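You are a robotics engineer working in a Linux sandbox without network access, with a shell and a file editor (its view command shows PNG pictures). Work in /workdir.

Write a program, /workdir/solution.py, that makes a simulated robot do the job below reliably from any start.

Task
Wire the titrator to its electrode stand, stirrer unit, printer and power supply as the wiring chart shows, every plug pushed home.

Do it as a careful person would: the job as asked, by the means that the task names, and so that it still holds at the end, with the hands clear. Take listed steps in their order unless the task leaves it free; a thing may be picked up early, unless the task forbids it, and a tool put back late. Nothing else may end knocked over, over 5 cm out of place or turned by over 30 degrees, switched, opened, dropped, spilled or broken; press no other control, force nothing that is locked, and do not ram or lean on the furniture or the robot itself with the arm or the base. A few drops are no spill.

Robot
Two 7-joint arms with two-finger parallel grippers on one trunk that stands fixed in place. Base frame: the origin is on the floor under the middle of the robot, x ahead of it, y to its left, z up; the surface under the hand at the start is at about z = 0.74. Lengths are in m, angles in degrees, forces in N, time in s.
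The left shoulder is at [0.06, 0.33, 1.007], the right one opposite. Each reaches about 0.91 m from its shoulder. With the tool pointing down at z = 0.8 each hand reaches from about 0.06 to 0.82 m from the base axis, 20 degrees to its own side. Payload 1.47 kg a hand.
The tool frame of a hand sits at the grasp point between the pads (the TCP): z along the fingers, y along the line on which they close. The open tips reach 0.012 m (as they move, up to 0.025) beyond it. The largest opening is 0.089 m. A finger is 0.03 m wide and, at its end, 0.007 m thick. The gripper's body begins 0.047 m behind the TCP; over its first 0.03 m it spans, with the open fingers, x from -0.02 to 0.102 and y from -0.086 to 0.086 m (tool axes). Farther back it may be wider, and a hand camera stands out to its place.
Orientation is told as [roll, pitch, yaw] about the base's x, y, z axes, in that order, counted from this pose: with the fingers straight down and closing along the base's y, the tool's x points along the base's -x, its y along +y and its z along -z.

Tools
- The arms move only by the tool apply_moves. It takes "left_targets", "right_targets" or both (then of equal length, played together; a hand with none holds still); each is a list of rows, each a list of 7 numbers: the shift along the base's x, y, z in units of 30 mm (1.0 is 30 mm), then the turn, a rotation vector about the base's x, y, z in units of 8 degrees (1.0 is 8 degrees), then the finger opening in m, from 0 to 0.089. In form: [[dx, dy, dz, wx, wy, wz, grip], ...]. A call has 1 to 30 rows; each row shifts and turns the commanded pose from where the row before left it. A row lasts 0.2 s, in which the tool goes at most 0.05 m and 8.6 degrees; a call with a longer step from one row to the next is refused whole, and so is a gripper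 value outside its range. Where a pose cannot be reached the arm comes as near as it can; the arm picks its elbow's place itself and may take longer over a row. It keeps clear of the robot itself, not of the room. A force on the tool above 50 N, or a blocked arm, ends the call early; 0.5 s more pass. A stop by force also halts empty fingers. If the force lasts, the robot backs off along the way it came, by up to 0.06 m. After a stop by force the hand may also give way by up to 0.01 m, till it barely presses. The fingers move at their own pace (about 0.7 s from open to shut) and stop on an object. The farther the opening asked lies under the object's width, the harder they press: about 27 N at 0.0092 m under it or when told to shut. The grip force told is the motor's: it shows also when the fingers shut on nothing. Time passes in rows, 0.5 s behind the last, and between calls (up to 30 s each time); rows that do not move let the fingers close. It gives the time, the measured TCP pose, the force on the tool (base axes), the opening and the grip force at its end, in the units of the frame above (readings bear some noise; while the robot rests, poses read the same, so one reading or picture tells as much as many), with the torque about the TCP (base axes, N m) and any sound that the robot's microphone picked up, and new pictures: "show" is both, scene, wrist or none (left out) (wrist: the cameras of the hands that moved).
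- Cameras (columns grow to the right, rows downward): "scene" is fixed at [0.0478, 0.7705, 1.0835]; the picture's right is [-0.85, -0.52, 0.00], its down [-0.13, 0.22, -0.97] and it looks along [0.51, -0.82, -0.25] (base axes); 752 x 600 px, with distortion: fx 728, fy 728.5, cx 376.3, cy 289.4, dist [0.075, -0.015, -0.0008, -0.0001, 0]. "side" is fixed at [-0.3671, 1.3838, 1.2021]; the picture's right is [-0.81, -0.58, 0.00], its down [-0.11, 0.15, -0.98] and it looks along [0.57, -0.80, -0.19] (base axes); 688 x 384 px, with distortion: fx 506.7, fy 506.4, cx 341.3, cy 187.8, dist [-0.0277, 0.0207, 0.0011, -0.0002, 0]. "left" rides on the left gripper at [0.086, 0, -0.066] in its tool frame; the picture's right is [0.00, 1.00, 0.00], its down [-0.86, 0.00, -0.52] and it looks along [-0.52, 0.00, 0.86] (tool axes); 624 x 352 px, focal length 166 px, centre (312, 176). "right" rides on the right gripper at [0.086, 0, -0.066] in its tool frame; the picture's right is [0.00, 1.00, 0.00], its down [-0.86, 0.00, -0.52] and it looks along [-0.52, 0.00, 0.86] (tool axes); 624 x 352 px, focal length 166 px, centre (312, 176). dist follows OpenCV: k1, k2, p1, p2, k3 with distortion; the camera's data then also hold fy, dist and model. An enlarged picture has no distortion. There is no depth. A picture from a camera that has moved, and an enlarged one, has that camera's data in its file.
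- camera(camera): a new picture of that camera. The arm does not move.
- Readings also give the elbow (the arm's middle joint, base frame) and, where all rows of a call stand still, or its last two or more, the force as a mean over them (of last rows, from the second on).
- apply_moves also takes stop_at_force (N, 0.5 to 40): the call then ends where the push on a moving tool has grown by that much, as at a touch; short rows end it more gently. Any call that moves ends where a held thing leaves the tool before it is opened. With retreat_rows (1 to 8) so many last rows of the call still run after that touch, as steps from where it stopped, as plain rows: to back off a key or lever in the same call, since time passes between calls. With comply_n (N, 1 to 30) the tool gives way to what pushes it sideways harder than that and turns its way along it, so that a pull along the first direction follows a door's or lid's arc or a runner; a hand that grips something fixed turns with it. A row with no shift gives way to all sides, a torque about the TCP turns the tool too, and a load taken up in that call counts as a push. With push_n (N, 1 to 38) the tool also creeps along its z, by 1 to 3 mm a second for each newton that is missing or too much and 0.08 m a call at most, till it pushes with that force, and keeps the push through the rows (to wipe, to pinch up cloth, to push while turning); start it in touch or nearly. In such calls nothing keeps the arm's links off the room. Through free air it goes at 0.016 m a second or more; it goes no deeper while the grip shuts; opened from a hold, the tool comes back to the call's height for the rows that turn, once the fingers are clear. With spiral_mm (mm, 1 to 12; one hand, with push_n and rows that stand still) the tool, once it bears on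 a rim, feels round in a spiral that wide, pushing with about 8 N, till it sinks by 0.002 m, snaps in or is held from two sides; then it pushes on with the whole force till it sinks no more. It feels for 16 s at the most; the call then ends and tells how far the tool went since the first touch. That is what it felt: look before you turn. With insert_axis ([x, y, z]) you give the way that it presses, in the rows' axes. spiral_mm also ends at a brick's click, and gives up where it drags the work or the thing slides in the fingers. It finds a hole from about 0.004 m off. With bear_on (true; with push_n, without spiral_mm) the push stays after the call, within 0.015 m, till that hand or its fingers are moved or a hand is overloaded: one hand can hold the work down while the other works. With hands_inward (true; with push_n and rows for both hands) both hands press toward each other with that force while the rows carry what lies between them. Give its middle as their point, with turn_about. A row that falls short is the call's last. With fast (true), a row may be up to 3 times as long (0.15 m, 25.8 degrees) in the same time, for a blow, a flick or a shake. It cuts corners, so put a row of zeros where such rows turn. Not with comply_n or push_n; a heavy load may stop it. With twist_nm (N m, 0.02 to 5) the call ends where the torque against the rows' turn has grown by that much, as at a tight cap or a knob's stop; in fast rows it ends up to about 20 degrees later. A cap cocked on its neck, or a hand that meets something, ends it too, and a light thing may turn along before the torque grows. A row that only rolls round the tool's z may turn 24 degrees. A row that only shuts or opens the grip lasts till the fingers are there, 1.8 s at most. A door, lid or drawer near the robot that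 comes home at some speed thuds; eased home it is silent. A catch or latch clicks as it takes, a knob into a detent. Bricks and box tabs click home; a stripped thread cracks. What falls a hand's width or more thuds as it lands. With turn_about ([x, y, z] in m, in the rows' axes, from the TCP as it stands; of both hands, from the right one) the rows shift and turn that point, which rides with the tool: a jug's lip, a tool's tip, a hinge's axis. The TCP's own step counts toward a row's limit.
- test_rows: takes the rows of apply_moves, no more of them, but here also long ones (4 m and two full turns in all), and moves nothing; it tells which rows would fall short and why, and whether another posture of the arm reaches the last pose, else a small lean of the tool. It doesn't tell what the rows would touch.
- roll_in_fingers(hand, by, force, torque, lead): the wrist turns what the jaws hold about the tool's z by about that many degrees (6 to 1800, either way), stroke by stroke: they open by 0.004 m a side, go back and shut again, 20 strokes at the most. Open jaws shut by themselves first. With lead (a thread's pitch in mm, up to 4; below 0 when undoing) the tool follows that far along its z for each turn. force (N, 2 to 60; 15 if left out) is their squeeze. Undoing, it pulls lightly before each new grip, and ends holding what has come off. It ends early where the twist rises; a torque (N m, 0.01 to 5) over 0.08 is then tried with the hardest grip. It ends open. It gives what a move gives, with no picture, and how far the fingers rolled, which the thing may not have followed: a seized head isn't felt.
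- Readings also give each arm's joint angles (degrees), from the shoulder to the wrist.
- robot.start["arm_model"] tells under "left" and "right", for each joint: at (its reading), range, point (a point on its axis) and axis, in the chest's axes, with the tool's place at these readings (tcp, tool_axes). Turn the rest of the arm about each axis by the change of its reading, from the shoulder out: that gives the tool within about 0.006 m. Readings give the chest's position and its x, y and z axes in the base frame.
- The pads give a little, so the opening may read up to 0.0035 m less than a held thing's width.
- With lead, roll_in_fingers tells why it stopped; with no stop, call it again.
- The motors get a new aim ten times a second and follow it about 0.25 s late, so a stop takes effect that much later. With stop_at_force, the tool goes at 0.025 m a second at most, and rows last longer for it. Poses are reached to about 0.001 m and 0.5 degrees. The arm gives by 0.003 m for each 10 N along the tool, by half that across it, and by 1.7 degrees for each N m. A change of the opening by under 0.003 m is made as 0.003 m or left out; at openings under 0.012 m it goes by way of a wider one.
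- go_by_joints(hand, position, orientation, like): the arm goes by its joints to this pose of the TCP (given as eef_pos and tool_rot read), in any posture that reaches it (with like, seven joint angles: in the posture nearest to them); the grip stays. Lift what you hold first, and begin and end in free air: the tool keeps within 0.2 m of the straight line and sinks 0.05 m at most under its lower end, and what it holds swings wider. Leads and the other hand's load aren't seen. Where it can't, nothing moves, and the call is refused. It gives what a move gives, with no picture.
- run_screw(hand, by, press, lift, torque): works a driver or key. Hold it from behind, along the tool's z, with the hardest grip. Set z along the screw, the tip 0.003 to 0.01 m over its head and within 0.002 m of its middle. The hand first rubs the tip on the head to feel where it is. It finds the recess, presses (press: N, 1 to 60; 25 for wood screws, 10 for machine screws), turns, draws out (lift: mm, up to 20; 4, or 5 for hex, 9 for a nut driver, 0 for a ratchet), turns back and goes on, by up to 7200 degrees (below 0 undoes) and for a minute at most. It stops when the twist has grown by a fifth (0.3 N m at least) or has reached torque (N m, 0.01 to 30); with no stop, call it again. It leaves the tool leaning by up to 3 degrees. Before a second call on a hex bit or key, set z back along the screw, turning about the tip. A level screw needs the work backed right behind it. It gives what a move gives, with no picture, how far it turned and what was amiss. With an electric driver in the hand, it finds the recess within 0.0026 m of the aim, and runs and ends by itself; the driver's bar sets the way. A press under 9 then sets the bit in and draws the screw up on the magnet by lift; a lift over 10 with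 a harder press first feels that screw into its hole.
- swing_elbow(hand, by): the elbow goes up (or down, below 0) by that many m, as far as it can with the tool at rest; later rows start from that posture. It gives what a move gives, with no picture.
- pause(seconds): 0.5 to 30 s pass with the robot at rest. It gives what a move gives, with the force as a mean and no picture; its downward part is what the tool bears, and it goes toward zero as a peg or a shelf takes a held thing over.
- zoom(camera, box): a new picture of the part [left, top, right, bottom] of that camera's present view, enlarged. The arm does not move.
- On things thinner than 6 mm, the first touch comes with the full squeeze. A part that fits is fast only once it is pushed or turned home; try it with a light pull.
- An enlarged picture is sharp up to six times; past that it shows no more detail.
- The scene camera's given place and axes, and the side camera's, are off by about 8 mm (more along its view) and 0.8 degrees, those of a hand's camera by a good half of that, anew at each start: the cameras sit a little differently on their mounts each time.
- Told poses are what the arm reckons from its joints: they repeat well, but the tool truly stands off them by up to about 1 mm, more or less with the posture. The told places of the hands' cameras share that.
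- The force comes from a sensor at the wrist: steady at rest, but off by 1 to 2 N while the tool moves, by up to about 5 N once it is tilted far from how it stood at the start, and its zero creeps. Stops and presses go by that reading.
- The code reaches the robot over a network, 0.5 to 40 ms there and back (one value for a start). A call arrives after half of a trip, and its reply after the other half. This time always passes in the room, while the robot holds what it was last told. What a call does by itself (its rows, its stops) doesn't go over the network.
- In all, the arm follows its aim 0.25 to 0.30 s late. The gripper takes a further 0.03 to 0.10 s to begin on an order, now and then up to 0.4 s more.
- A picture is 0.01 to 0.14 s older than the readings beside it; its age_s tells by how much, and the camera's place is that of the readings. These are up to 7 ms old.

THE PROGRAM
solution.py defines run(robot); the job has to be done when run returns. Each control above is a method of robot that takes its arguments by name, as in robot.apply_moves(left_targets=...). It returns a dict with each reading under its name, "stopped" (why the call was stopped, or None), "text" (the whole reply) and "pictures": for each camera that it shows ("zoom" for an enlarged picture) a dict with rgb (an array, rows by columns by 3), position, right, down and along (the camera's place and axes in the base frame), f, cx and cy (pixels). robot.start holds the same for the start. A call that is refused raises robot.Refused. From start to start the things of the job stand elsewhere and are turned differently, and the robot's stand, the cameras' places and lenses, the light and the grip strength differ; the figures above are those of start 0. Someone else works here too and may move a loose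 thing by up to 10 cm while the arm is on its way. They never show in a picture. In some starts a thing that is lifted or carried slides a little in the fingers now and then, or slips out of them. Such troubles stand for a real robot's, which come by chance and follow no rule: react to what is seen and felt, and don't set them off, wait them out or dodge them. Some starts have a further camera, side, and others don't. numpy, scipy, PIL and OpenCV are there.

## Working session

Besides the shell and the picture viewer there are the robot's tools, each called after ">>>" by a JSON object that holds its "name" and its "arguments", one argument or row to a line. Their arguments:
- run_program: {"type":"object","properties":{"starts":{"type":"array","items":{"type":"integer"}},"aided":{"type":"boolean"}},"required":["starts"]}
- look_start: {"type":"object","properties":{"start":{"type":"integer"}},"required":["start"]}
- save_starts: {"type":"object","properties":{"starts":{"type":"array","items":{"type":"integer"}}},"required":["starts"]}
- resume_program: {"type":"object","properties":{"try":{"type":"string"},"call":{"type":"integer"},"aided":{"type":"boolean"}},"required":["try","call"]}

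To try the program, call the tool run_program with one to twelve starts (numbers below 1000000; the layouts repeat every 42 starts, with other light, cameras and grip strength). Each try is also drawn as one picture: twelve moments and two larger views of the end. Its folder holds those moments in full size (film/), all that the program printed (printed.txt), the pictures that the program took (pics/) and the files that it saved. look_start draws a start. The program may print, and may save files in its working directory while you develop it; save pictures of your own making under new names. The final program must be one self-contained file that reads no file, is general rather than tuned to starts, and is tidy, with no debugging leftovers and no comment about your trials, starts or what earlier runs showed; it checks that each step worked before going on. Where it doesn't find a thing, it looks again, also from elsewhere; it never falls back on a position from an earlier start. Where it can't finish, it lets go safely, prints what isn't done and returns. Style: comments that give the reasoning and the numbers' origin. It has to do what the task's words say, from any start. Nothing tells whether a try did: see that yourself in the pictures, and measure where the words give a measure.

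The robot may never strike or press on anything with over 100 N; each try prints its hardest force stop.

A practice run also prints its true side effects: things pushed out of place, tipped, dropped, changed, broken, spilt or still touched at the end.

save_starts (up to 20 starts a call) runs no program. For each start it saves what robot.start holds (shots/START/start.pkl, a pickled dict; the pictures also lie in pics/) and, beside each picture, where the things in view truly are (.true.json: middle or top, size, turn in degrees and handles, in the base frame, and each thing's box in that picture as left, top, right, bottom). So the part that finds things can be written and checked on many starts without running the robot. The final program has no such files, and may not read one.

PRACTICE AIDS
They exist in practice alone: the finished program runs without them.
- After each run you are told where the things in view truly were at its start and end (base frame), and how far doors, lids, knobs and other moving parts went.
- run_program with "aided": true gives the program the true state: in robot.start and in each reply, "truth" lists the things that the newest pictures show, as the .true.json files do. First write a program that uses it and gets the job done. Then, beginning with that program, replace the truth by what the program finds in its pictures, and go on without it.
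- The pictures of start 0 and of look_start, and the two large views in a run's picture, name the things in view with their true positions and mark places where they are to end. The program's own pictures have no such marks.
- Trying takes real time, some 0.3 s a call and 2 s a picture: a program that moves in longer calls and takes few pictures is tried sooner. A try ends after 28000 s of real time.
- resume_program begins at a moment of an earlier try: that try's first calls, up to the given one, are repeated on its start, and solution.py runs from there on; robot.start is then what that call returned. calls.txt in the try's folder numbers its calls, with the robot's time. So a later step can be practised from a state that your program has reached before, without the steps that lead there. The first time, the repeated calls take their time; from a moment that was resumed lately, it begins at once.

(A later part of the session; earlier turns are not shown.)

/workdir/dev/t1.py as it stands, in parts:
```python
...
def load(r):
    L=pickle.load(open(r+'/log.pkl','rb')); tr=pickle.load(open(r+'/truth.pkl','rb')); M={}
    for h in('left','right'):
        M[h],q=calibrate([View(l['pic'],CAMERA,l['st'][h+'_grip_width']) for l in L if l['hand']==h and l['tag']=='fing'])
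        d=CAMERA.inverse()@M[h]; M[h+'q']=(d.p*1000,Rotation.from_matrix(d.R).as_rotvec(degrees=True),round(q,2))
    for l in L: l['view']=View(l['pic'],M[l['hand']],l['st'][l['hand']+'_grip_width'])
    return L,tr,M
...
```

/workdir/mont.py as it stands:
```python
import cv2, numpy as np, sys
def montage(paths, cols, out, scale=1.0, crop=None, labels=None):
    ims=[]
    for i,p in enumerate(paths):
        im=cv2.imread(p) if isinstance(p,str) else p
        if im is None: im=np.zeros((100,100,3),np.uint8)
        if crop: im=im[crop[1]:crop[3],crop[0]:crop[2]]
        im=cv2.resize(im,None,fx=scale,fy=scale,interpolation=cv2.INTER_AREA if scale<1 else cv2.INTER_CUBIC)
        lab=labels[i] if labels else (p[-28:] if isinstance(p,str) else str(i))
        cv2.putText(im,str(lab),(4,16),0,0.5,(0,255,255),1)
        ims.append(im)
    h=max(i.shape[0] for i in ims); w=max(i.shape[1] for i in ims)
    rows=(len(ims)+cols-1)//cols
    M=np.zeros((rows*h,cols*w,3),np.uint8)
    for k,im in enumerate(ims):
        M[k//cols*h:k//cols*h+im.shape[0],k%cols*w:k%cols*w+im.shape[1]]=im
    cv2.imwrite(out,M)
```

>>> {"name": "run_program", "arguments": {
  "starts": [256,257,258,259,260,261,262,263,264,265,266,267],
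  "aided": true
}}

```text
start 256: the program ran to its end; ended at 798 s after 423 calls; force stops 0; side effects: none; picture: runs/037_start256/film.png
truly, at the start (base frame, m): red lead middle [0.385, 0.182, 0.742]; red plug middle [0.479, 0.244, 0.746], turned -71.0 degrees; red plug middle [0.497, 0.191, 0.746], turned -71.0 degrees; yellow lead middle [0.294, 0.411, 0.74]; yellow plug middle [0.403, 0.433, 0.746], turned -93.0 degrees; yellow plug middle [0.4, 0.377, 0.746], turned -93.0 degrees; blue lead middle [0.387, -0.238, 0.742]; blue plug middle [0.495, -0.223, 0.746], turned -97.0 degrees; blue plug middle [0.489, -0.278, 0.746], turned -97.0 degrees; black lead middle [0.358, 0.003, 0.742]; black plug middle [0.442, 0.074, 0.746], turned -65.0 degrees; black plug middle [0.466, 0.023, 0.746], turned -65.0 degrees; printer middle [0.598, -0.103, 0.787], turned -88.0 degrees; power supply middle [0.61, -0.226, 0.779], turned -94.0 degrees; titrator middle [0.638, 0.1, 0.821], turned -90.0 degrees; wiring chart middle [0.855, 0.003, 0.918], turned -94.0 degrees
truly, at the end (base frame, m): red lead middle [0.432, 0.289, 0.759]; red plug middle [0.522, 0.436, 0.785], turned -88.0 degrees; red plug middle [0.554, 0.195, 0.785], turned -90.0 degrees; yellow lead middle [0.434, 0.236, 0.759]; yellow plug middle [0.526, 0.3, 0.785], turned -86.0 degrees; yellow plug middle [0.555, 0.119, 0.785], turned -90.0 degrees; blue lead middle [0.431, -0.042, 0.757]; blue plug middle [0.553, 0.043, 0.785], turned -90.0 degrees; blue plug middle [0.512, -0.106, 0.785], turned -88.0 degrees; black lead middle [0.431, -0.091, 0.759]; black plug middle [0.553, 0.005, 0.785], turned -90.0 degrees; black plug middle [0.525, -0.221, 0.785], turned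 -94.0 degrees; electrode stand middle [0.605, 0.439, 0.85], turned -89.0 degrees

start 257: the program ran to its end; ended at 678 s after 357 calls; force stops 0; side effects: none; picture: runs/037_start257/film.png
truly, at the start (base frame, m): red lead middle [0.391, -0.013, 0.742]; red plug middle [0.494, 0.032, 0.746], turned -81.0 degrees; red plug middle [0.503, -0.023, 0.746], turned -81.0 degrees; yellow lead middle [0.3, 0.222, 0.729]; yellow plug middle [0.406, 0.251, 0.746], turned -90.0 degrees; yellow plug middle [0.406, 0.195, 0.746], turned -90.0 degrees; blue lead middle [0.333, -0.326, 0.737]; blue plug middle [0.441, -0.257, 0.747], turned -63.0 degrees; blue plug middle [0.433, -0.333, 0.747], turned -80.0 degrees; black lead middle [0.43, -0.278, 0.742]; black plug middle [0.505, -0.194, 0.746], turned -54.0 degrees; black plug middle [0.533, -0.241, 0.746], turned -56.0 degrees; stirrer unit middle [0.682, 0.153, 0.779], turned -89.0 degrees; electrode stand middle [0.684, 0.274, 0.85], turned -89.0 degrees; titrator middle [0.664, -0.054, 0.821], turned -88.0 degrees
truly, at the end (base frame, m): red lead middle [0.484, 0.159, 0.757]; red plug middle [0.601, 0.272, 0.785], turned -89.0 degrees; red plug middle [0.578, 0.037, 0.785], turned -88.0 degrees; yellow lead middle [0.479, 0.053, 0.758]; yellow plug middle [0.599, 0.151, 0.785], turned -89.0 degrees; yellow plug middle [0.58, -0.039, 0.785], turned -88.0 degrees; blue lead middle [0.51, -0.251, 0.768]; blue plug middle [0.58, -0.118, 0.786], turned -80.0 degrees; blue plug middle [0.603, -0.255, 0.785], turned -89.0 degrees; black lead middle [0.486, -0.241, 0.757]; black plug middle [0.583, -0.153, 0.785], turned -88.0 degrees; black plug middle [0.601, -0.37, 0.785], turned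 -94.0 degrees

start 258: the program ran to its end; ended at 643 s after 344 calls; force stops 0; side effects: none; picture: runs/037_start258/film.png
truly, at the start (base frame, m): red lead middle [0.313, -0.125, 0.744]; red plug middle [0.405, -0.067, 0.746], turned -64.0 degrees; red plug middle [0.429, -0.118, 0.746], turned -64.0 degrees; yellow lead middle [0.253, 0.222, 0.741]; yellow plug middle [0.363, 0.203, 0.746], turned -115.0 degrees; yellow plug middle [0.339, 0.152, 0.746], turned -115.0 degrees; blue lead middle [0.282, -0.335, 0.744]; blue plug middle [0.387, -0.354, 0.747], turned -117.0 degrees; blue plug middle [0.368, -0.408, 0.746], turned -111.0 degrees; black lead middle [0.289, -0.255, 0.742]; black plug middle [0.383, -0.197, 0.746], turned -73.0 degrees; black plug middle [0.399, -0.251, 0.746], turned -73.0 degrees; stirrer unit middle [0.564, 0.1, 0.779], turned -87.0 degrees; printer middle [0.588, -0.305, 0.787], turned -90.0 degrees; titrator middle [0.586, -0.102, 0.821], turned -89.0 degrees; power supply middle [0.552, -0.44, 0.779], turned -92.0 degrees
truly, at the end (base frame, m): red lead middle [0.378, 0.103, 0.761]; red plug middle [0.474, 0.229, 0.785], turned -83.0 degrees; red plug middle [0.501, -0.008, 0.785], turned -90.0 degrees; yellow lead middle [0.382, -0.013, 0.757]; yellow plug middle [0.481, 0.095, 0.785], turned -87.0 degrees; yellow plug middle [0.502, -0.084, 0.785], turned -89.0 degrees; blue lead middle [0.421, -0.299, 0.766]; blue plug middle [0.501, -0.161, 0.785], turned -88.0 degrees; blue plug middle [0.503, -0.305, 0.785], turned -90.0 degrees; black lead middle [0.388, -0.279, 0.757]; black plug middle [0.502, -0.198, 0.785], turned -89.0 degrees; black plug middle [0.467, -0.437, 0.785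], turned -93.0 degrees; power supply middle [0.552, -0.44, 0.779], turned -92.0 degrees; printer middle [0.589, -0.305, 0.787], turned -90.0 degrees

start 259: the program ran to its end; ended at 713 s after 372 calls; force stops 0; side effects: none; picture: runs/037_start259/film.png
truly, at the start (base frame, m): red lead middle [0.334, -0.03, 0.742]; red plug middle [0.441, 0.001, 0.746], turned -88.0 degrees; red plug middle [0.443, -0.055, 0.746], turned -88.0 degrees; yellow lead middle [0.36, 0.198, 0.742]; yellow plug middle [0.446, 0.27, 0.746], turned -65.0 degrees; yellow plug middle [0.47, 0.219, 0.746], turned -65.0 degrees; blue lead middle [0.278, -0.349, 0.738]; blue plug middle [0.373, -0.295, 0.746], turned -75.0 degrees; blue plug middle [0.388, -0.349, 0.746], turned -75.0 degrees; black lead middle [0.388, -0.199, 0.742]; black plug middle [0.515, -0.214, 0.746], turned -108.0 degrees; black plug middle [0.497, -0.267, 0.746], turned -108.0 degrees; stirrer unit middle [0.625, 0.15, 0.779], turned -91.0 degrees; titrator middle [0.614, -0.051, 0.821], turned -95.0 degrees; electrode stand middle [0.602, 0.28, 0.85], turned -94.0 degrees; printer middle [0.638, -0.255, 0.787], turned -90.0 degrees
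truly, at the end (base frame, m): red lead middle [0.422, 0.157, 0.757]; red plug middle [0.519, 0.285, 0.785], turned -93.0 degrees; red plug middle [0.54, 0.05, 0.785], turned -95.0 degrees; yellow lead middle [0.426, 0.081, 0.757]; yellow plug middle [0.542, 0.152, 0.785], turned -91.0 degrees; yellow plug middle [0.533, -0.025, 0.785], turned -95.0 degrees; blue lead middle [0.431, -0.162, 0.761]; blue plug middle [0.524, -0.101, 0.785], turned -95.0 degrees; blue plug middle [0.552, -0.254, 0.785], turned -91.0 degrees; black lead middle [0.405, -0.25, 0.758]; black plug middle [0.521, -0.139, 0.785], turned -95.0 degrees; black plug middle [0.523, -0.371, 0.785], turned -99.0 degrees; power supply middle [0.608, -0.384, 0.779], turned -99.0 degrees

start 260: the program ran to its end; ended at 720 s after 374 calls; force stops 0; side effects: none; picture: runs/037_start260/film.png
truly, at the start (base frame, m): red lead middle [0.342, -0.033, 0.742]; red plug middle [0.448, 0.01, 0.746], turned -84.0 degrees; red plug middle [0.454, -0.046, 0.746], turned -84.0 degrees; yellow lead middle [0.341, 0.217, 0.742]; yellow plug middle [0.448, 0.251, 0.746], turned -87.0 degrees; yellow plug middle [0.451, 0.195, 0.746], turned -87.0 degrees; blue lead middle [0.268, -0.275, 0.742]; blue plug middle [0.377, -0.288, 0.746], turned -111.0 degrees; blue plug middle [0.357, -0.34, 0.746], turned -111.0 degrees; black lead middle [0.317, -0.108, 0.744]; black plug middle [0.429, -0.117, 0.747], turned -106.0 degrees; black plug middle [0.409, -0.168, 0.746], turned -111.0 degrees; stirrer unit middle [0.588, 0.155, 0.779], turned -90.0 degrees; titrator middle [0.576, -0.048, 0.821], turned -92.0 degrees; electrode stand middle [0.583, 0.28, 0.85], turned -94.0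 degrees; printer middle [0.588, -0.255, 0.787], turned -90.0 degrees
truly, at the end (base frame, m): red lead middle [0.389, 0.159, 0.756]; red plug middle [0.5, 0.285, 0.785], turned -94.0 degrees; red plug middle [0.497, 0.05, 0.785], turned -93.0 degrees; yellow lead middle [0.392, 0.089, 0.756]; yellow plug middle [0.504, 0.155, 0.784], turned -90.0 degrees; yellow plug middle [0.493, -0.026, 0.785], turned -94.0 degrees; blue lead middle [0.387, -0.188, 0.757]; blue plug middle [0.488, -0.102, 0.785], turned -92.0 degrees; blue plug middle [0.503, -0.255, 0.785], turned -90.0 degrees; black lead middle [0.391, -0.252, 0.756]; black plug middle [0.487, -0.14, 0.785], turned -92.0 degrees; black plug middle [0.503, -0.38, 0.785], turned -90.0 degrees; power supply middle [0.588, -0.38, 0.779], turned -90.0 degrees; electrode stand middle [0.583, 0.28, 0.85], turned -94.0 degrees

start 261: the program ran to its end; ended at 713 s after 384 calls; force stops 0; side effects: none; picture: runs/037_start261/film.png
truly, at the start (base frame, m): red lead middle [0.34, 0.138, 0.743]; red plug middle [0.436, 0.194, 0.747], turned -76.0 degrees; red plug middle [0.454, 0.141, 0.746], turned -75.0 degrees; yellow lead middle [0.366, 0.276, 0.742]; yellow plug middle [0.444, 0.355, 0.746], turned -59.0 degrees; yellow plug middle [0.474, 0.308, 0.746], turned -62.0 degrees; blue lead middle [0.373, -0.127, 0.742]; blue plug middle [0.476, -0.163, 0.746], turned -123.0 degrees; blue plug middle [0.446, -0.209, 0.746], turned -123.0 degrees; black lead middle [0.368, -0.082, 0.744]; black plug middle [0.471, -0.032, 0.746], turned -81.0 degrees; black plug middle [0.474, -0.087, 0.747], turned -84.0 degrees; printer middle [0.638, -0.105, 0.787], turned -90.0 degrees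; stirrer unit middle [0.638, 0.305, 0.779], turned -90.0 degrees; titrator middle [0.613, 0.099, 0.821], turned -95.0 degrees; power supply middle [0.638, -0.23, 0.779], turned -90.0 degrees
truly, at the end (base frame, m): red lead middle [0.433, 0.302, 0.762]; red plug middle [0.547, 0.431, 0.785], turned -90.0 degrees; red plug middle [0.538, 0.201, 0.785], turned -95.0 degrees; yellow lead middle [0.44, 0.252, 0.758]; yellow plug middle [0.554, 0.305, 0.785], turned -90.0 degrees; yellow plug middle [0.531, 0.126, 0.785], turned -97.0 degrees; blue lead middle [0.428, -0.048, 0.757]; blue plug middle [0.522, 0.049, 0.785], turned -94.0 degrees; blue plug middle [0.553, -0.105, 0.785], turned -90.0 degrees; black lead middle [0.432, -0.102, 0.756]; black plug middle [0.519, 0.012, 0.785], turned -95.0 degrees; black plug middle [0.553, -0.23, 0.785], turned -90.0 degrees; electrode stand middle [0.63, 0.429, 0.85], turned -91.0 degrees

start 262: the program ran to its end; ended at 783 s after 437 calls; force stops 0; side effects: none; picture: runs/037_start262/film.png
truly, at the start (base frame, m): red lead middle [0.341, 0.195, 0.743]; red plug middle [0.454, 0.207, 0.746], turned -96.0 degrees; red plug middle [0.445, 0.154, 0.746], turned -99.0 degrees; yellow lead middle [0.283, 0.323, 0.743]; yellow plug middle [0.398, 0.359, 0.746], turned -88.0 degrees; yellow plug middle [0.382, 0.297, 0.747], turned -85.0 degrees; blue lead middle [0.275, -0.174, 0.742]; blue plug middle [0.38, -0.142, 0.746], turned -88.0 degrees; blue plug middle [0.383, -0.198, 0.746], turned -88.0 degrees; black lead middle [0.324, -0.007, 0.742]; black plug middle [0.433, 0.007, 0.746], turned -98.0 degrees; black plug middle [0.426, -0.049, 0.746], turned -98.0 degrees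; printer middle [0.539, -0.154, 0.787], turned -89.0 degrees; power supply middle [0.581, -0.283, 0.779], turned -99.0 degrees; stirrer unit middle [0.578, 0.257, 0.779], turned -88.0 degrees; titrator middle [0.57, 0.054, 0.821], turned -87.0 degrees
truly, at the end (base frame, m): red lead middle [0.43, 0.189, 0.774]; red plug middle [0.487, 0.375, 0.785], turned -75.0 degrees; red plug middle [0.483, 0.145, 0.785], turned -87.0 degrees; yellow lead middle [0.391, 0.192, 0.761]; yellow plug middle [0.494, 0.254, 0.785], turned -88.0 degrees; yellow plug middle [0.485, 0.07, 0.785], turned -90.0 degrees; blue lead middle [0.363, -0.087, 0.756]; blue plug middle [0.487, -0.006, 0.785], turned -87.0 degrees; blue plug middle [0.453, -0.156, 0.785], turned -89.0 degrees; black lead middle [0.385, -0.159, 0.763]; black plug middle [0.489, -0.044, 0.785], turned -87.0 degrees; black plug middle [0.497, -0.269, 0.785], turned -100.0 degrees; electrode stand middle [0.568, 0.394, 0.85], turned -77.0 degrees; power supply middle [0.581, -0.283, 0.779], turned -99.0 degrees

start 263: the program ran to its end; ended at 861 s after 456 calls; force stops 0; side effects: none; picture: runs/037_start263/film.png
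truly, at the start (base frame, m): red lead middle [0.395, -0.05, 0.743]; red plug middle [0.484, 0.017, 0.746], turned -67.0 degrees; red plug middle [0.506, -0.034, 0.746], turned -67.0 degrees; yellow lead middle [0.434, 0.163, 0.742]; yellow plug middle [0.526, 0.226, 0.746], turned -70.0 degrees; yellow plug middle [0.545, 0.173, 0.746], turned -70.0 degrees; blue lead middle [0.386, -0.362, 0.742]; blue plug middle [0.453, -0.274, 0.746], turned -52.0 degrees; blue plug middle [0.487, -0.319, 0.746], turned -52.0 degrees; black lead middle [0.361, -0.114, 0.742]; black plug middle [0.468, -0.09, 0.747], turned -94.0 degrees; black plug middle [0.468, -0.143, 0.746], turned -90.0 degrees; stirrer unit middle [0.674, 0.16, 0.779], turned -90.0 degrees; titrator middle [0.67, -0.055, 0.821], turned -92.0 degrees; electrode stand middle [0.661, 0.294, 0.85], turned -80.0 degrees
truly, at the end (base frame, m): red lead middle [0.477, 0.14, 0.758]; red plug middle [0.579, 0.279, 0.785], turned -79.0 degrees; red plug middle [0.59, 0.043, 0.785], turned -92.0 degrees; yellow lead middle [0.481, 0.084, 0.757]; yellow plug middle [0.59, 0.159, 0.785], turned -90.0 degrees; yellow plug middle [0.587, -0.033, 0.785], turned -93.0 degrees; blue lead middle [0.48, -0.195, 0.759]; blue plug middle [0.583, -0.111, 0.785], turned -88.0 degrees; blue plug middle [0.584, -0.255, 0.785], turned -88.0 degrees; black lead middle [0.478, -0.25, 0.759]; black plug middle [0.583, -0.147, 0.785], turned -92.0 degrees; black plug middle [0.589, -0.372, 0.785], turned -97.0 degrees

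start 264: the program ran to its end; ended at 1022 s after 509 calls; force stops 0; side effects: none; picture: runs/037_start264/film.png
truly, at the start (base frame, m): red lead middle [0.453, 0.07, 0.743]; red plug middle [0.554, 0.119, 0.746], turned -80.0 degrees; red plug middle [0.564, 0.065, 0.746], turned -81.0 degrees; yellow lead middle [0.462, 0.357, 0.742]; yellow plug middle [0.571, 0.335, 0.746], turned -116.0 degrees; yellow plug middle [0.547, 0.285, 0.746], turned -116.0 degrees; blue lead middle [0.444, -0.374, 0.742]; blue plug middle [0.54, -0.32, 0.746], turned -75.0 degrees; blue plug middle [0.554, -0.374, 0.746], turned -75.0 degrees; black lead middle [0.444, -0.008, 0.743]; black plug middle [0.558, -0.001, 0.747], turned -100.0 degrees; black plug middle [0.54, -0.056, 0.746], turned -101.0 degrees; printer middle [0.737, -0.215, 0.787], turned -92.0 degrees; power supply middle [0.72, -0.358, 0.779], turned -115.0 degrees; titrator middle [0.726, -0.01, 0.821], turned -94.0 degrees
truly, at the end (base frame, m): red lead middle [0.535, 0.201, 0.755]; red plug middle [0.623, 0.322, 0.785], turned -89.0 degrees; red plug middle [0.65, 0.091, 0.785], turned -94.0 degrees; yellow lead middle [0.534, 0.114, 0.756]; yellow plug middle [0.644, 0.19, 0.785], turned -87.0 degrees; yellow plug middle [0.643, 0.015, 0.785], turned -95.0 degrees; blue lead middle [0.544, -0.126, 0.762]; blue plug middle [0.635, -0.061, 0.785], turned -93.0 degrees; blue plug middle [0.651, -0.211, 0.785], turned -93.0 degrees; black lead middle [0.537, -0.204, 0.757]; black plug middle [0.634, -0.099, 0.785], turned -94.0 degrees; black plug middle [0.644, -0.322, 0.785], turned -115.0 degrees

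start 265: the program ran to its end; ended at 647 s after 343 calls; force stops 0; side effects: none; picture: runs/037_start265/film.png
truly, at the start (base frame, m): red lead middle [0.419, -0.014, 0.742]; red plug middle [0.507, -0.034, 0.746], turned -77.0 degrees; red plug middle [0.519, -0.088, 0.746], turned -77.0 degrees; yellow lead middle [0.384, 0.248, 0.742]; yellow plug middle [0.48, 0.305, 0.746], turned -74.0 degrees; yellow plug middle [0.495, 0.251, 0.746], turned -74.0 degrees; blue lead middle [0.251, -0.282, 0.73]; blue plug middle [0.359, -0.277, 0.746], turned -102.0 degrees; blue plug middle [0.347, -0.332, 0.747], turned -102.0 degrees; black lead middle [0.334, -0.178, 0.742]; black plug middle [0.406, -0.095, 0.746], turned -56.0 degrees; black plug middle [0.437, -0.141, 0.746], turned -56.0 degrees; printer middle [0.619, -0.244, 0.787], turned -88.0 degrees; power supply middle [0.591, -0.375, 0.779], turned -88.0 degrees; titrator middle [0.638, -0.05, 0.821], turned -90.0 degrees; stirrer unit middle [0.635, 0.154, 0.779], turned -93.0 degrees
truly, at the end (base frame, m): red lead middle [0.437, 0.161, 0.759]; red plug middle [0.544, 0.278, 0.785], turned -91.0 degrees; red plug middle [0.555, 0.045, 0.785], turned -90.0 degrees; yellow lead middle [0.442, 0.089, 0.759]; yellow plug middle [0.551, 0.159, 0.785], turned -93.0 degrees; yellow plug middle [0.554, -0.03, 0.785], turned -91.0 degrees; blue lead middle [0.443, -0.181, 0.776]; blue plug middle [0.552, -0.107, 0.785], turned -90.0 degrees; blue plug middle [0.533, -0.247, 0.784], turned -90.0 degrees; black lead middle [0.434, -0.231, 0.756]; black plug middle [0.553, -0.145, 0.785], turned -90.0 degrees; black plug middle [0.506, -0.378, 0.785], turned -88.0 degrees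; power supply middle [0.591, -0.375, 0.779], turned -88.0 degrees

start 266: the program ran to its end; ended at 763 s after 384 calls; force stops 0; side effects: none; picture: runs/037_start266/film.png
truly, at the start (base frame, m): red lead middle [0.475, 0.037, 0.742]; red plug middle [0.587, 0.032, 0.746], turned -107.0 degrees; red plug middle [0.571, -0.021, 0.746], turned -107.0 degrees; yellow lead middle [0.473, 0.298, 0.742]; yellow plug middle [0.582, 0.273, 0.746], turned -117.0 degrees; yellow plug middle [0.556, 0.224, 0.746], turned -118.0 degrees; blue lead middle [0.44, -0.204, 0.742]; blue plug middle [0.55, -0.202, 0.746], turned -103.0 degrees; blue plug middle [0.537, -0.256, 0.746], turned -103.0 degrees; black lead middle [0.483, -0.154, 0.744]; black plug middle [0.588, -0.084, 0.746], turned -66.0 degrees; black plug middle [0.611, -0.135, 0.746], turned -66.0 degrees; stirrer unit middle [0.715, 0.199, 0.779], turned -92.0 degrees; printer middle [0.738, -0.205, 0.787], turned -90.0 degrees; power supply middle [0.713, -0.324, 0.779], turned -86.0 degrees; electrode stand middle [0.738, 0.33, 0.85], turned -90.0 degrees
truly, at the end (base frame, m): red lead middle [0.544, 0.199, 0.76]; red plug middle [0.654, 0.33, 0.785], turned -89.0 degrees; red plug middle [0.655, 0.095, 0.785], turned -90.0 degrees; yellow lead middle [0.539, 0.14, 0.756]; yellow plug middle [0.632, 0.202, 0.785], turned -92.0 degrees; yellow plug middle [0.655, 0.019, 0.785], turned -90.0 degrees; blue lead middle [0.545, -0.129, 0.759]; blue plug middle [0.653, -0.057, 0.785], turned -90.0 degrees; blue plug middle [0.653, -0.204, 0.785], turned -91.0 degrees; black lead middle [0.558, -0.212, 0.769]; black plug middle [0.653, -0.095, 0.785], turned 90.0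 degrees; black plug middle [0.628, -0.33, 0.785], turned 94.0 degrees

start 267: the program ran to its end; ended at 784 s after 414 calls; force stops 0; side effects: none; picture: runs/037_start267/film.png
truly, at the start (base frame, m): red lead middle [0.319, 0.077, 0.742]; red plug middle [0.431, 0.09, 0.746], turned -98.0 degrees; red plug middle [0.423, 0.035, 0.746], turned -98.0 degrees; yellow lead middle [0.339, 0.336, 0.742]; yellow plug middle [0.441, 0.291, 0.746], turned -129.0 degrees; yellow plug middle [0.406, 0.247, 0.746], turned -129.0 degrees; blue lead middle [0.256, -0.361, 0.731]; blue plug middle [0.336, -0.287, 0.747], turned -63.0 degrees; blue plug middle [0.362, -0.337, 0.746], turned -63.0 degrees; black lead middle [0.391, -0.113, 0.742]; black plug middle [0.498, -0.087, 0.746], turned -91.0 degrees; black plug middle [0.497, -0.143, 0.746], turned -91.0 degrees; stirrer unit middle [0.638, 0.155, 0.779], turned -90.0 degrees; titrator middle [0.624, -0.043, 0.821], turned -89.0 degrees; electrode stand middle [0.631, 0.271, 0.85], turned -90.0 degrees; printer middle [0.618, -0.25, 0.787], turned -89.0 degrees
truly, at the end (base frame, m): red lead middle [0.437, 0.14, 0.758]; red plug middle [0.548, 0.27, 0.785], turned -90.0 degrees; red plug middle [0.54, 0.051, 0.785], turned -89.0 degrees; yellow lead middle [0.439, 0.093, 0.759]; yellow plug middle [0.554, 0.155, 0.785], turned -90.0 degrees; yellow plug middle [0.54, -0.025, 0.785], turned -90.0 degrees; blue lead middle [0.427, -0.182, 0.756]; blue plug middle [0.539, -0.101, 0.784], turned -89.0 degrees; blue plug middle [0.532, -0.252, 0.785], turned -89.0 degrees; black lead middle [0.421, -0.244, 0.756]; black plug middle [0.539, -0.139, 0.785], turned -89.0 degrees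; black plug middle [0.51, -0.375, 0.785], turned -88.0 degrees; power supply middle [0.596, -0.372, 0.779], turned -88.0 degrees
```

```bash
cd /workdir && python3 dev/ev.py 037; cat dev/ev.py; grep -n "CONNECT\|inspect\|pushed\|eased" runs/037_start257/dbg.txt | cut -c1-150
```

```text
037_start256 connects 11 calls 424 real 1626 home 2 1 3 1 3 1 2 2 | 
    entries 159:24,0,30(0/242) 196:36,0,30(0/179)
    [83] TROUBLE there is no room beside the red plug
    [113] TROUBLE there is no room beside the red plug
    [291] TROUBLE there is no room beside the blue plug
037_start257 connects 9 calls 358 real 1408 home 2 2 2 2 1 3 1 3 | 
    entries 271:-12,0,23(5/124) 310:24,0,30(2/132)
    [72] TROUBLE the left arm does not get where it has to
037_start258 connects 8 calls 345 real 1416 home 2 2 2 2 1 2 2 1 | 
    entries 109:-36,0,30(2/267) 148:0,-32,30(0/244)
037_start259 connects 9 calls 373 real 1484 home 2 2 3 2 2 2 1 2 | 
    entries 148:0,-32,30(0/182) 260:0,-32,30(0/254)
    [312] TROUBLE there is no room beside the black plug
037_start260 connects 9 calls 375 real 1465 home 2 3 2 2 1 3 2 1 | 
    entries 324:-24,0,30(6/121)
    [89] TROUBLE there is no room beside the red plug
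037_start261 connects 10 calls 385 real 1511 home 2 1 1 2 1 2 2 1 | 
    entries 31:24,0,30(0/108) 336:36,0,23(0/300)
    [262] TROUBLE the black plug is not where it was seen
    [288] TROUBLE there is no room beside the black plug
037_start262 connects 12 calls 438 real 1566 home 2 3 1 1 1 1 2 1 | 
    entries 154:24,0,30(0/141)
    [118] TROUBLE the yellow plug is not where it was seen
    [144] TROUBLE there is no room beside the yellow plug
    [355] TROUBLE there is no room beside the black plug
    [381] TROUBLE there is no room beside the black plug
037_start263 connects 13 calls 457 real 1748 home 2 2 2 1 3 1 2 3 | 
    entries 72:0,-32,30(0/183) 337:12,0,30(0/15) 411:12,0,30(0/242)
    [382] TROUBLE the black plug lies badly
    [401] TROUBLE the black plug lies badly
037_start264 connects 16 calls 510 real 1917 home 1 2 1 1 0 1 2 1 | 
    entries 219:-48,0,30(0/251)
    [370] TROUBLE the black plug lies badly
    [389] TROUBLE the black plug lies badly
    [408] TROUBLE the black plug lies badly
    [429] TROUBLE the black plug is out of reach
    [452] TROUBLE the black plug is out of reach
037_start265 connects 8 calls 344 real 1488 home 2 2 2 1 2 1 2 2 | 
    entries 147:24,0,30(0/181) 184:36,0,30(0/146) 295:0,-32,30(0/193)
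037_start266 connects 10 calls 385 real 1506 home 1 2 3 2 3 3 2 2 | 
    entries 227:24,0,30(0/136)
    [80] TROUBLE the red plug is out of reach
    [101] TROUBLE the red plug is out of reach
037_start267 connects 12 calls 415 real 1558 home 2 3 2 2 2 1 1 0 | 
    entries 111:-36,0,30(0/338) 131:12,0,30(0/29) 168:24,0,30(5/157)
    [121] TROUBLE the yellow plug is not squarely in the fingers
    [317] TROUBLE the black plug is not where it was seen
    [329] TROUBLE the black plug is not where it was seen
    [355] TROUBLE there is no room beside the black plug
"""summary of a batch: python3 dev/ev.py 011"""
import sys,glob,re,pickle,numpy as np
TOT={'red':54,'yellow':53,'blue':49,'black':50}
PORT={'red':('electrode stand',0),'yellow':('stirrer unit',2),'blue':('printer',4),'black':('power supply',5)}
for run in sorted(glob.glob('runs/%s_start*'%sys.argv[1]),key=lambda r:int(r.split('start')[1])):
    try: T=open(run+'/dbg.txt').read()
    except OSError: print(run,'no dbg'); continue
    log=pickle.load(open(run+'/calls.pkl','rb')); res={}
    for n,kw,r in log:
        tr=r.get('truth') if isinstance(r,dict) else None
        if not tr: continue
        for c,(u,k) in PORT.items():
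            for name,off in((u,0),('titrator',(2.5-k)*36.7)):
                U=[t for t in tr if t['name']==name]; P=[t for t in tr if t['name']==c+' plug']
                if U and P:
                    a=np.radians(U[0]['yaw']+90); R=np.array([[np.cos(a),np.sin(a)],[-np.sin(a),np.cos(a)]])
                    d=min((R@(np.array(p['centre'][:2])-U[0]['centre'][:2])*1e3+[70+TOT[c]/2-(TOT[c]-42),-off] for p in P),key=np.linalg.norm)
                    if np.linalg.norm(d)<30: res[c,name]=d[0]
    print(run[5:],'connects',T.count('CONNECT'),T.strip().split('\n')[-1],'home',' '.join('%.0f'%v for v in res.values()),'|',open(run+'/printed.txt').read().strip().replace('\n',' / ')[-400:])
    ent=re.findall(r'\[(\d+)\] entry \[(.*?)\] (\d+) direct (\d+)',T)
    e=['%s:%s(%s/%s)'%(i,x.replace('.','').replace(' ',','),a,b) for i,x,a,b in ent if int(b)>10]
    if e: print('    entries',' '.join(e))
    for l in T.split('\n'):
        if 'TROUBLE' in l or 'pushed False' in l: print('   ',l[:110])
14:[25] CONNECT red>ele [496.7 32.3 746.5|0.0 0.0 10.0] failures 0 wound 0 goal None
33:[55] eased [14.09 -0.11 -0.13] [0.09 -0.5 -2.9]
34:[55] pushed True 9.70 slid -0.41
43:[62] CONNECT red>tit [515.3 -10.4 746.5|0.0 0.0 -70.0] failures 0 wound 0 goal None
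56:[76] CONNECT red>tit [514.3 -10.4 746.5|0.0 0.0 -80.0] failures 1 wound 0 goal None
76:[108] eased [15.53 0.03 -1.56] [-0.2 2.61 -2.7]
77:[108] pushed True 14.14 slid 1.03
82:[115] CONNECT yel>tit [409.7 193.8 746.5|0.0 0.0 0.0] failures 0 wound 0 goal None
101:[147] eased [13.89 -0.54 -0.85] [-3.22 -0.58 0.3]
102:[147] pushed True 13.27 slid 0.39
107:[154] CONNECT yel>sti [418.6 234.6 746.5|0.0 0.0 90.0] failures 0 wound 0 goal None
126:[185] eased [13.39 0.03 -0.48] [-0.59 0.31 0.1]
127:[185] pushed True 8.51 slid -0.11
132:[192] CONNECT blu>tit [444.6 -257.7 746.5|0.0 0.0 30.0] failures 0 wound 0 goal None
150:[221] eased [10.1 0.4 -0.89] [-2.91 -0.18 -1.1]
151:[221] pushed True 7.90 slid 0.60
156:[228] CONNECT blu>pri [448.5 -326.1 746.5|0.0 0.0 -60.0] failures 0 wound 0 goal None
173:[258] eased [10.31 0.24 -0.98] [0.4 0.3 -3.]
174:[258] pushed True 8.50 slid 0.81
179:[265] CONNECT bla>pow [535.3 -244.3 746.5|0.0 0.0 30.0] failures 0 wound 0 goal None
197:[297] eased [10.08 -0.24 -0.29] [-1.77 1.63 -0.1]
198:[297] pushed True 8.01 slid -0.42
203:[304] CONNECT bla>tit [511.1 -194.5 746.5|0.0 0.0 40.0] failures 0 wound 0 goal None
221:[333] eased [11.65 -0.05 -0.67] [0.44 0.98 -2.5]
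222:[333] pushed True 9.08 slid 1.15
225:[340] inspect yel>tit -1.09 1.00
227:[342] inspect red>tit -0.78 1.00
229:[344] inspect yel>sti -0.65 1.00
231:[346] inspect red>ele -0.70 1.00
234:[350] inspect bla>pow -0.69 0.71
236:[352] inspect blu>pri -0.01 1.00
238:[354] inspect bla>tit -1.27 0.70
240:[356] inspect blu>tit 0.63 0.46
```

```bash
cd /workdir && grep -n "def fit_seated" -A32 dev/p1_vision.py; grep -n "def fit_outline\|def fit_plug\|def fit_held\|def fit_lying" dev/p1_vision.py
```

```text
679:def fit_seated(view, colour, seat):
680-    """How far a plug stands out of its seat (m), and the fit's quality."""
681-    spread = [0.02, 0.7 * MM, 0.5 * MM, 1, 1, 1]
682-    fits = [fit_plug(view, colour, lambda x: seat.moved(x[:3], x[3:]), spread, 2.5, [-out, 0, 0, 0, 0, 0])
683-            for out in (0, 0.004, 0.008, 0.012)]
684-    x, quality = max(fits, key=lambda fit: fit[1])
685-    body = view.covered_by(seat.moved(x[:3], x[3:])(PARTS[colour][0])) > 0
686-    # The outline alone would also fit a plug of another colour. Half of a black one mirrors the light.
687-    return -x[0], quality * (colour_masks(view)[colour][body].sum() > 0.3 * body.sum())
688-
689-
690-def bench_map(view, image, corner, shape):
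691-    """The image as seen from above, at the height of a lying plug's axis, a pixel a mm."""
692-    xs, ys = np.meshgrid(np.arange(shape[0]), np.arange(shape[1]), indexing="ij")
693-    points = np.stack([corner[0] + xs * MM, corner[1] + ys * MM, np.full(shape, BENCH + BODY[2] * MM)], -1)
694-    return sample(image, view.project(points), outside=0)
695-
696-
697-def match_plug(view, colour, masks, near):
698-    """Tries all headings of a plug that lies within 10 mm of `near`; gives the best."""
699-    half, slack = 50, 10
700-    size = 2 * (half + slack) + 1
701-    own = bench_map(view, masks[colour], near[:2] - (half + slack) * MM, (size, size))
702-    other = bench_map(view, sum(m for c, m in masks.items() if c != colour and c != "black"),
703-                      near[:2] - (half + slack) * MM, (size, size))
704-    best = (-1, None)
705-    for heading in range(0, 360, 10):
706-        pose = level(near, heading)
707-        shapes = np.zeros((3, 2 * half + 1, 2 * half + 1), np.uint8)
708-        cord = np.vstack([ring(-BODY[0] - SLEEVE[0], 3), ring(-BODY[0] - SLEEVE[0] - 8, 6)])
709-        for shape, cloud in zip(shapes, (*PARTS[colour][:2], cord)):
710-            flat = (view.on_plane(view.project(pose(cloud)), near[2]) - near)[:, 1::-1] / MM + half
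711-            cv2.fillConvexPoly(shape, cv2.convexHull((flat * 8).round().astype(np.int32)), 1, shift=3)
620:def fit_plug(view, colour, place, spread, off_mm, start=None):
651:def fit_held(view, colour, hold, slack):
673:def fit_lying(view, colour, guess, off_mm):
```

```bash
cd /workdir && sed -n 560,678p dev/p1_vision.py; cat > dev/t71.py <<'E'
# true pose of each seated plug relative to its unit, at the end of each dev run
import sys,glob,re,pickle,numpy as np
TOT={'red':54,'yellow':53,'blue':49,'black':50}
PORT={'red':('electrode stand',0),'yellow':('stirrer unit',2),'blue':('printer',4),'black':('power supply',5)}
allv=[]
for run in sorted(sum((glob.glob('runs/%s_start*'%r) for r in sys.argv[1:]),[])):
    try: log=pickle.load(open(run+'/calls.pkl','rb'))
    except OSError: continue
    hist={}; U={}
    for i,(n,kw,r) in enumerate(log):
        tr=r.get('truth') if isinstance(r,dict) else None
        if not tr: continue
        for t in tr: U[t['name']]=t
        for c,(u,k) in PORT.items():
            for name,off in((u,0),('titrator',(2.5-k)*36.7)):
                P=[t for t in tr if t['name']==c+' plug']
                if name in U and P:
                    a=np.radians(U[name]['yaw']+90); R=np.array([[np.cos(a),np.sin(a)],[-np.sin(a),np.cos(a)]])
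                    d,p=min(((R@(np.array(p['centre'][:2])-U[name]['centre'][:2])*1e3+[70+TOT[c]/2-(TOT[c]-42),-off],p) for p in P),key=lambda t:np.linalg.norm(t[0]))
                    if np.linalg.norm(d)<15 and p['centre'][2]>0.775: hist.setdefault((c,name[:3]),[]).append((i,*d,p['centre'][2]*1e3-785,(p['yaw']-U[name]['yaw']+90)%180-90))
    for k,h in hist.items():
        h=np.array(h); allv.append(h[-1])
        if abs(h[-1,4])>=3: print(run[5:],k,' '.join('%d:(%.0f,%.0f,%.0f,%.0f°)'%tuple(x) for j,x in enumerate(h) if j in(0,len(h)-1) or abs(x[4]-h[j-1,4])>1))
a=np.array(allv); print(len(a),np.unique(np.abs(a[:,4]).round(),return_counts=True))
E
python3 dev/t71.py 029 032 033 035 036 037
```

```text
    r, g, b = np.moveaxis(view.rgb, 2, 0)
    if colour == "black":
        return view.rgb.max(2)
    return {"red": (g + b) / 2 - r, "yellow": b - (r + g) / 2, "blue": (r + g) / 2 - b}[colour]


def colour_masks(view):
    """For each lead's colour, how surely each pixel has it (0 to 1)."""
    rgb = cv2.GaussianBlur(view.rgb, (0, 0), 0.6)
    free = view.own_hand() == 0
    # Bench and housings are grey and fill most of any picture: they give the colour cast.
    grey = np.median(rgb[free][::7], 0) + 1
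    r, g, b = np.moveaxis(rgb * grey.mean() / grey, 2, 0)
    bright = np.maximum(np.maximum(r, g), b)
    size = 2 * int(20 * min(view.pixels_per_mm(view.on_plane(PICTURE / 2, BENCH)), 6)) + 1  # wider than a plug
    around = cv2.morphologyEx(cv2.GaussianBlur(bright, (0, 0), 2), cv2.MORPH_CLOSE, np.ones((size, size)))

    def ramp(value, low, high):
        return np.clip((value - low) / (high - low), 0, 1)

    masks = {"red": ramp((r - np.maximum(g, b)) / (bright + 10), 0.25, 0.4),
             "yellow": ramp((np.minimum(r, g) - b) / (bright + 10), 0.2, 0.35),
             "blue": ramp((b - np.maximum(r, g)) / (bright + 10), 0.12, 0.27)}
    # The black lead has 0.25 to 0.45 of the bench's brightness around it, deep shadow 0.5 and more.
    dark = ramp(bright / np.clip(around, 1, 1.1 * grey.mean()), 0.58, 0.46)
    masks["black"] = dark * (1 - ramp(cv2.dilate(sum(masks.values()), np.ones((3, 3))), 0, 0.5))
    return {colour: (mask * free).astype(np.float32) for colour, mask in masks.items()}


def disc(across):
    return cv2.getStructuringElement(cv2.MORPH_ELLIPSE, (int(across) | 1,) * 2)


def in_the_way(view, point):
    """The mask of the hand and the leads, before a face that lies about at that point."""
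    masks, scale = colour_masks(view), view.pixels_per_mm(point)
    coloured = (masks["red"] + masks["yellow"] + masks["blue"] > 0.9).astype(np.uint8)
    # Print and holes are dark and tinted too, but the strokes are thinner than a cord and the holes under 20 mm long.
    black = cv2.morphologyEx((masks["black"] > 0.5).astype(np.uint8), cv2.MORPH_OPEN, disc(max(3 * scale, 3)))
    leads = cv2.morphologyEx(coloured, cv2.MORPH_OPEN, disc(3)) | black
    _, labels, boxes, _ = cv2.connectedComponentsWithStats(leads)
    leads &= (boxes[:, 2:4].max(1) > 20 * scale)[labels]
    return cv2.dilate(leads, disc(5)) | view.own_hand()


def outline_of(view, pose, cloud, spacing):
    """Evenly spaced points on a convex part's outline: in the plug's frame, as pixels, their normals."""
    pixels = view.project(pose(cloud))
    order = cv2.convexHull(pixels.astype(np.float32), returnPoints=False)[:, 0]
    order = np.append(order, order[0])
    way = np.concatenate([[0], np.cumsum(length(np.diff(pixels[order], axis=0)))])
    at = np.linspace(0, way[-1], int(np.clip(way[-1] / spacing, 12, 200)), endpoint=False)

    def between(values, at):
        return np.stack([np.interp(at % way[-1], way, column) for column in values[order].T], 1)

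    points = between(cloud, at)
    return points, view.project(pose(points)), normals_of(between(pixels, at + 1) - between(pixels, at - 1))


def fit_plug(view, colour, place, spread, off_mm, start=None):
    """Fits the pose place(x) of a plug to its outline; gives x and the fit's quality."""
    image = paint(view, colour)
    body, sleeve, metal = PARTS[colour]
    # The pads mirror a plug, and are as dark as the black one: no outline shows against them.
    fingers = view.covered_by(*map(view.hand, finger_pads(view.opening)))
    if colour == "black":
        fingers |= view.own_hand()
    # The rounded edges mirror the bench, so the colour ends this many mm inside the outline.
    sheen = 0.3 if colour == "black" else 0.12
    scale = view.pixels_per_mm(place(np.zeros(len(spread))).p)

    def project(x, points):
        return view.project(place(x)(points))

    def match(x, reach):
        pose = place(x)
        from_behind = pose.inverse()(view.camera.p)[0] < BODY[0] * MM
        cord = np.vstack([ring(-BODY[0] - SLEEVE[0] + 0.5, SLEEVE[2] - 0.7), ring(-BODY[0] - SLEEVE[0] - 8, 4)])
        parts = []
        for cloud, others in ((body, [sleeve] if from_behind else [sleeve, metal]), (sleeve, [body, cord])):
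            points, pixels, normals = outline_of(view, pose, cloud, 3)
            blocked = cv2.dilate(view.covered_by(*map(pose, others)), np.ones((5, 5))) | fingers
            free = sample(blocked.astype(np.float32), pixels[None], outside=1)[0] < 0.5
            edges = match_edges(image, points[free], pixels[free], normals[free], reach, "rise", 8)
            parts.append(edges._replace(offsets=edges.offsets + sheen * scale))
        return joined(parts)

    return fit_edges(project, match, spread, np.geomspace(max(off_mm * scale, 2), 2, 5), start)


def fit_held(view, colour, hold, slack):
    """Refines a plug's pose in the hand; it may have slid by `slack` (m ahead, m up, degrees of pitch).

    Its apparent width is left free, as shade between the fingers narrows it.
    """
    roll = rotation([90 if view.opening < (BODY[1] + BODY[2]) * MM else 0, 0, 0])  # held on its side

    def place(x):
        return view.hand @ hold.moved(x[:3], x[3:6]) @ Pose(R=np.diag([1, 1 + x[6], 1]) @ roll)

    def fit(ahead, up, pitch, start=0.0):
        return fit_plug(view, colour, place, [ahead, 0.7 * MM, up, 0.3, pitch, 0.5, 0.05], 4, [start, *[0] * 6])

    x, quality = fit(*slack)
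    if quality < 0.85:  # it may have slid farther than the edges were looked for
        other, better = max((fit(8 * MM, 1 * MM, 4, start) for start in (-0.012, -0.006, 0, 0.006, 0.012)),
                            key=lambda result: result[1])
        if better > quality + 0.15:
            x, quality = other, better
    return hold.moved(x[:3], x[3:6]), quality


def fit_lying(view, colour, guess, off_mm):
    """Refines the pose of a plug that lies flat on the bench; gives it and the fit's quality."""
    x, quality = fit_plug(view, colour, lambda x: guess.moved(x[:3], [0, 0, x[3]]), [0.005, 0.005, 0.3 * MM, 8], off_mm)
    return level(guess([x[0], x[1], 0]), guess.heading + x[3]), quality


029_start88 ('black', 'pow') 85:(-12,-1,-1,1°) 117:(2,1,0,-4°) 143:(1,2,-1,-6°) 474:(1,1,0,-3°)
036_start245 ('black', 'pow') 320:(-12,-0,1,1°) 329:(2,1,0,-3°) 756:(2,1,0,-3°)
036_start247 ('yellow', 'tit') 191:(-9,0,0,0°) 521:(2,1,0,-4°)
036_start248 ('blue', 'pri') 312:(-11,0,1,0°) 345:(2,-1,0,4°) 439:(2,-1,0,3°)
036_start250 ('blue', 'tit') 406:(-12,-1,2,0°) 549:(2,-4,0,4°)
036_start254 ('black', 'pow') 363:(-11,0,0,74°) 364:(-7,1,0,78°) 365:(-6,0,0,62°) 366:(-5,0,0,47°) 367:(-3,0,0,-49°) 368:(-2,1,0,-88°) 369:(0,-0,0,-68°) 370:(0,-0,0,-78°) 371:(0,-0,0,-90°) 372:(0,-0,0,89°) 392:(0,-0,0,-89°) 431:(0,-0,0,-84°)
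036_start255 ('black', 'tit') 377:(-14,-3,0,0°) 433:(1,-3,0,2°) 434:(0,-6,0,8°) 435:(0,-4,0,4°) 461:(0,-6,0,10°) 462:(0,-4,0,5°) 553:(0,-4,0,3°)
037_start257 ('blue', 'tit') 214:(-12,-3,1,0°) 283:(2,-4,0,4°) 319:(1,-6,2,9°) 357:(1,-6,1,8°)
037_start262 ('yellow', 'tit') 171:(-10,3,0,0°) 437:(1,2,0,-3°)
037_start263 ('blue', 'tit') 278:(-11,-2,2,0°) 397:(3,-4,0,5°) 456:(3,-4,0,4°)
510 (array([ 0.,  1.,  2.,  3.,  4.,  8., 84.]), array([336, 149,  15,   5,   3,   1,   1]))
```

```bash
cd /workdir && rm -f v/m1.png; python3 dev/rp.py 037_start257 "[226,228,263,265,302,304,354,356]" 1.5
```

```text
(no output)
```

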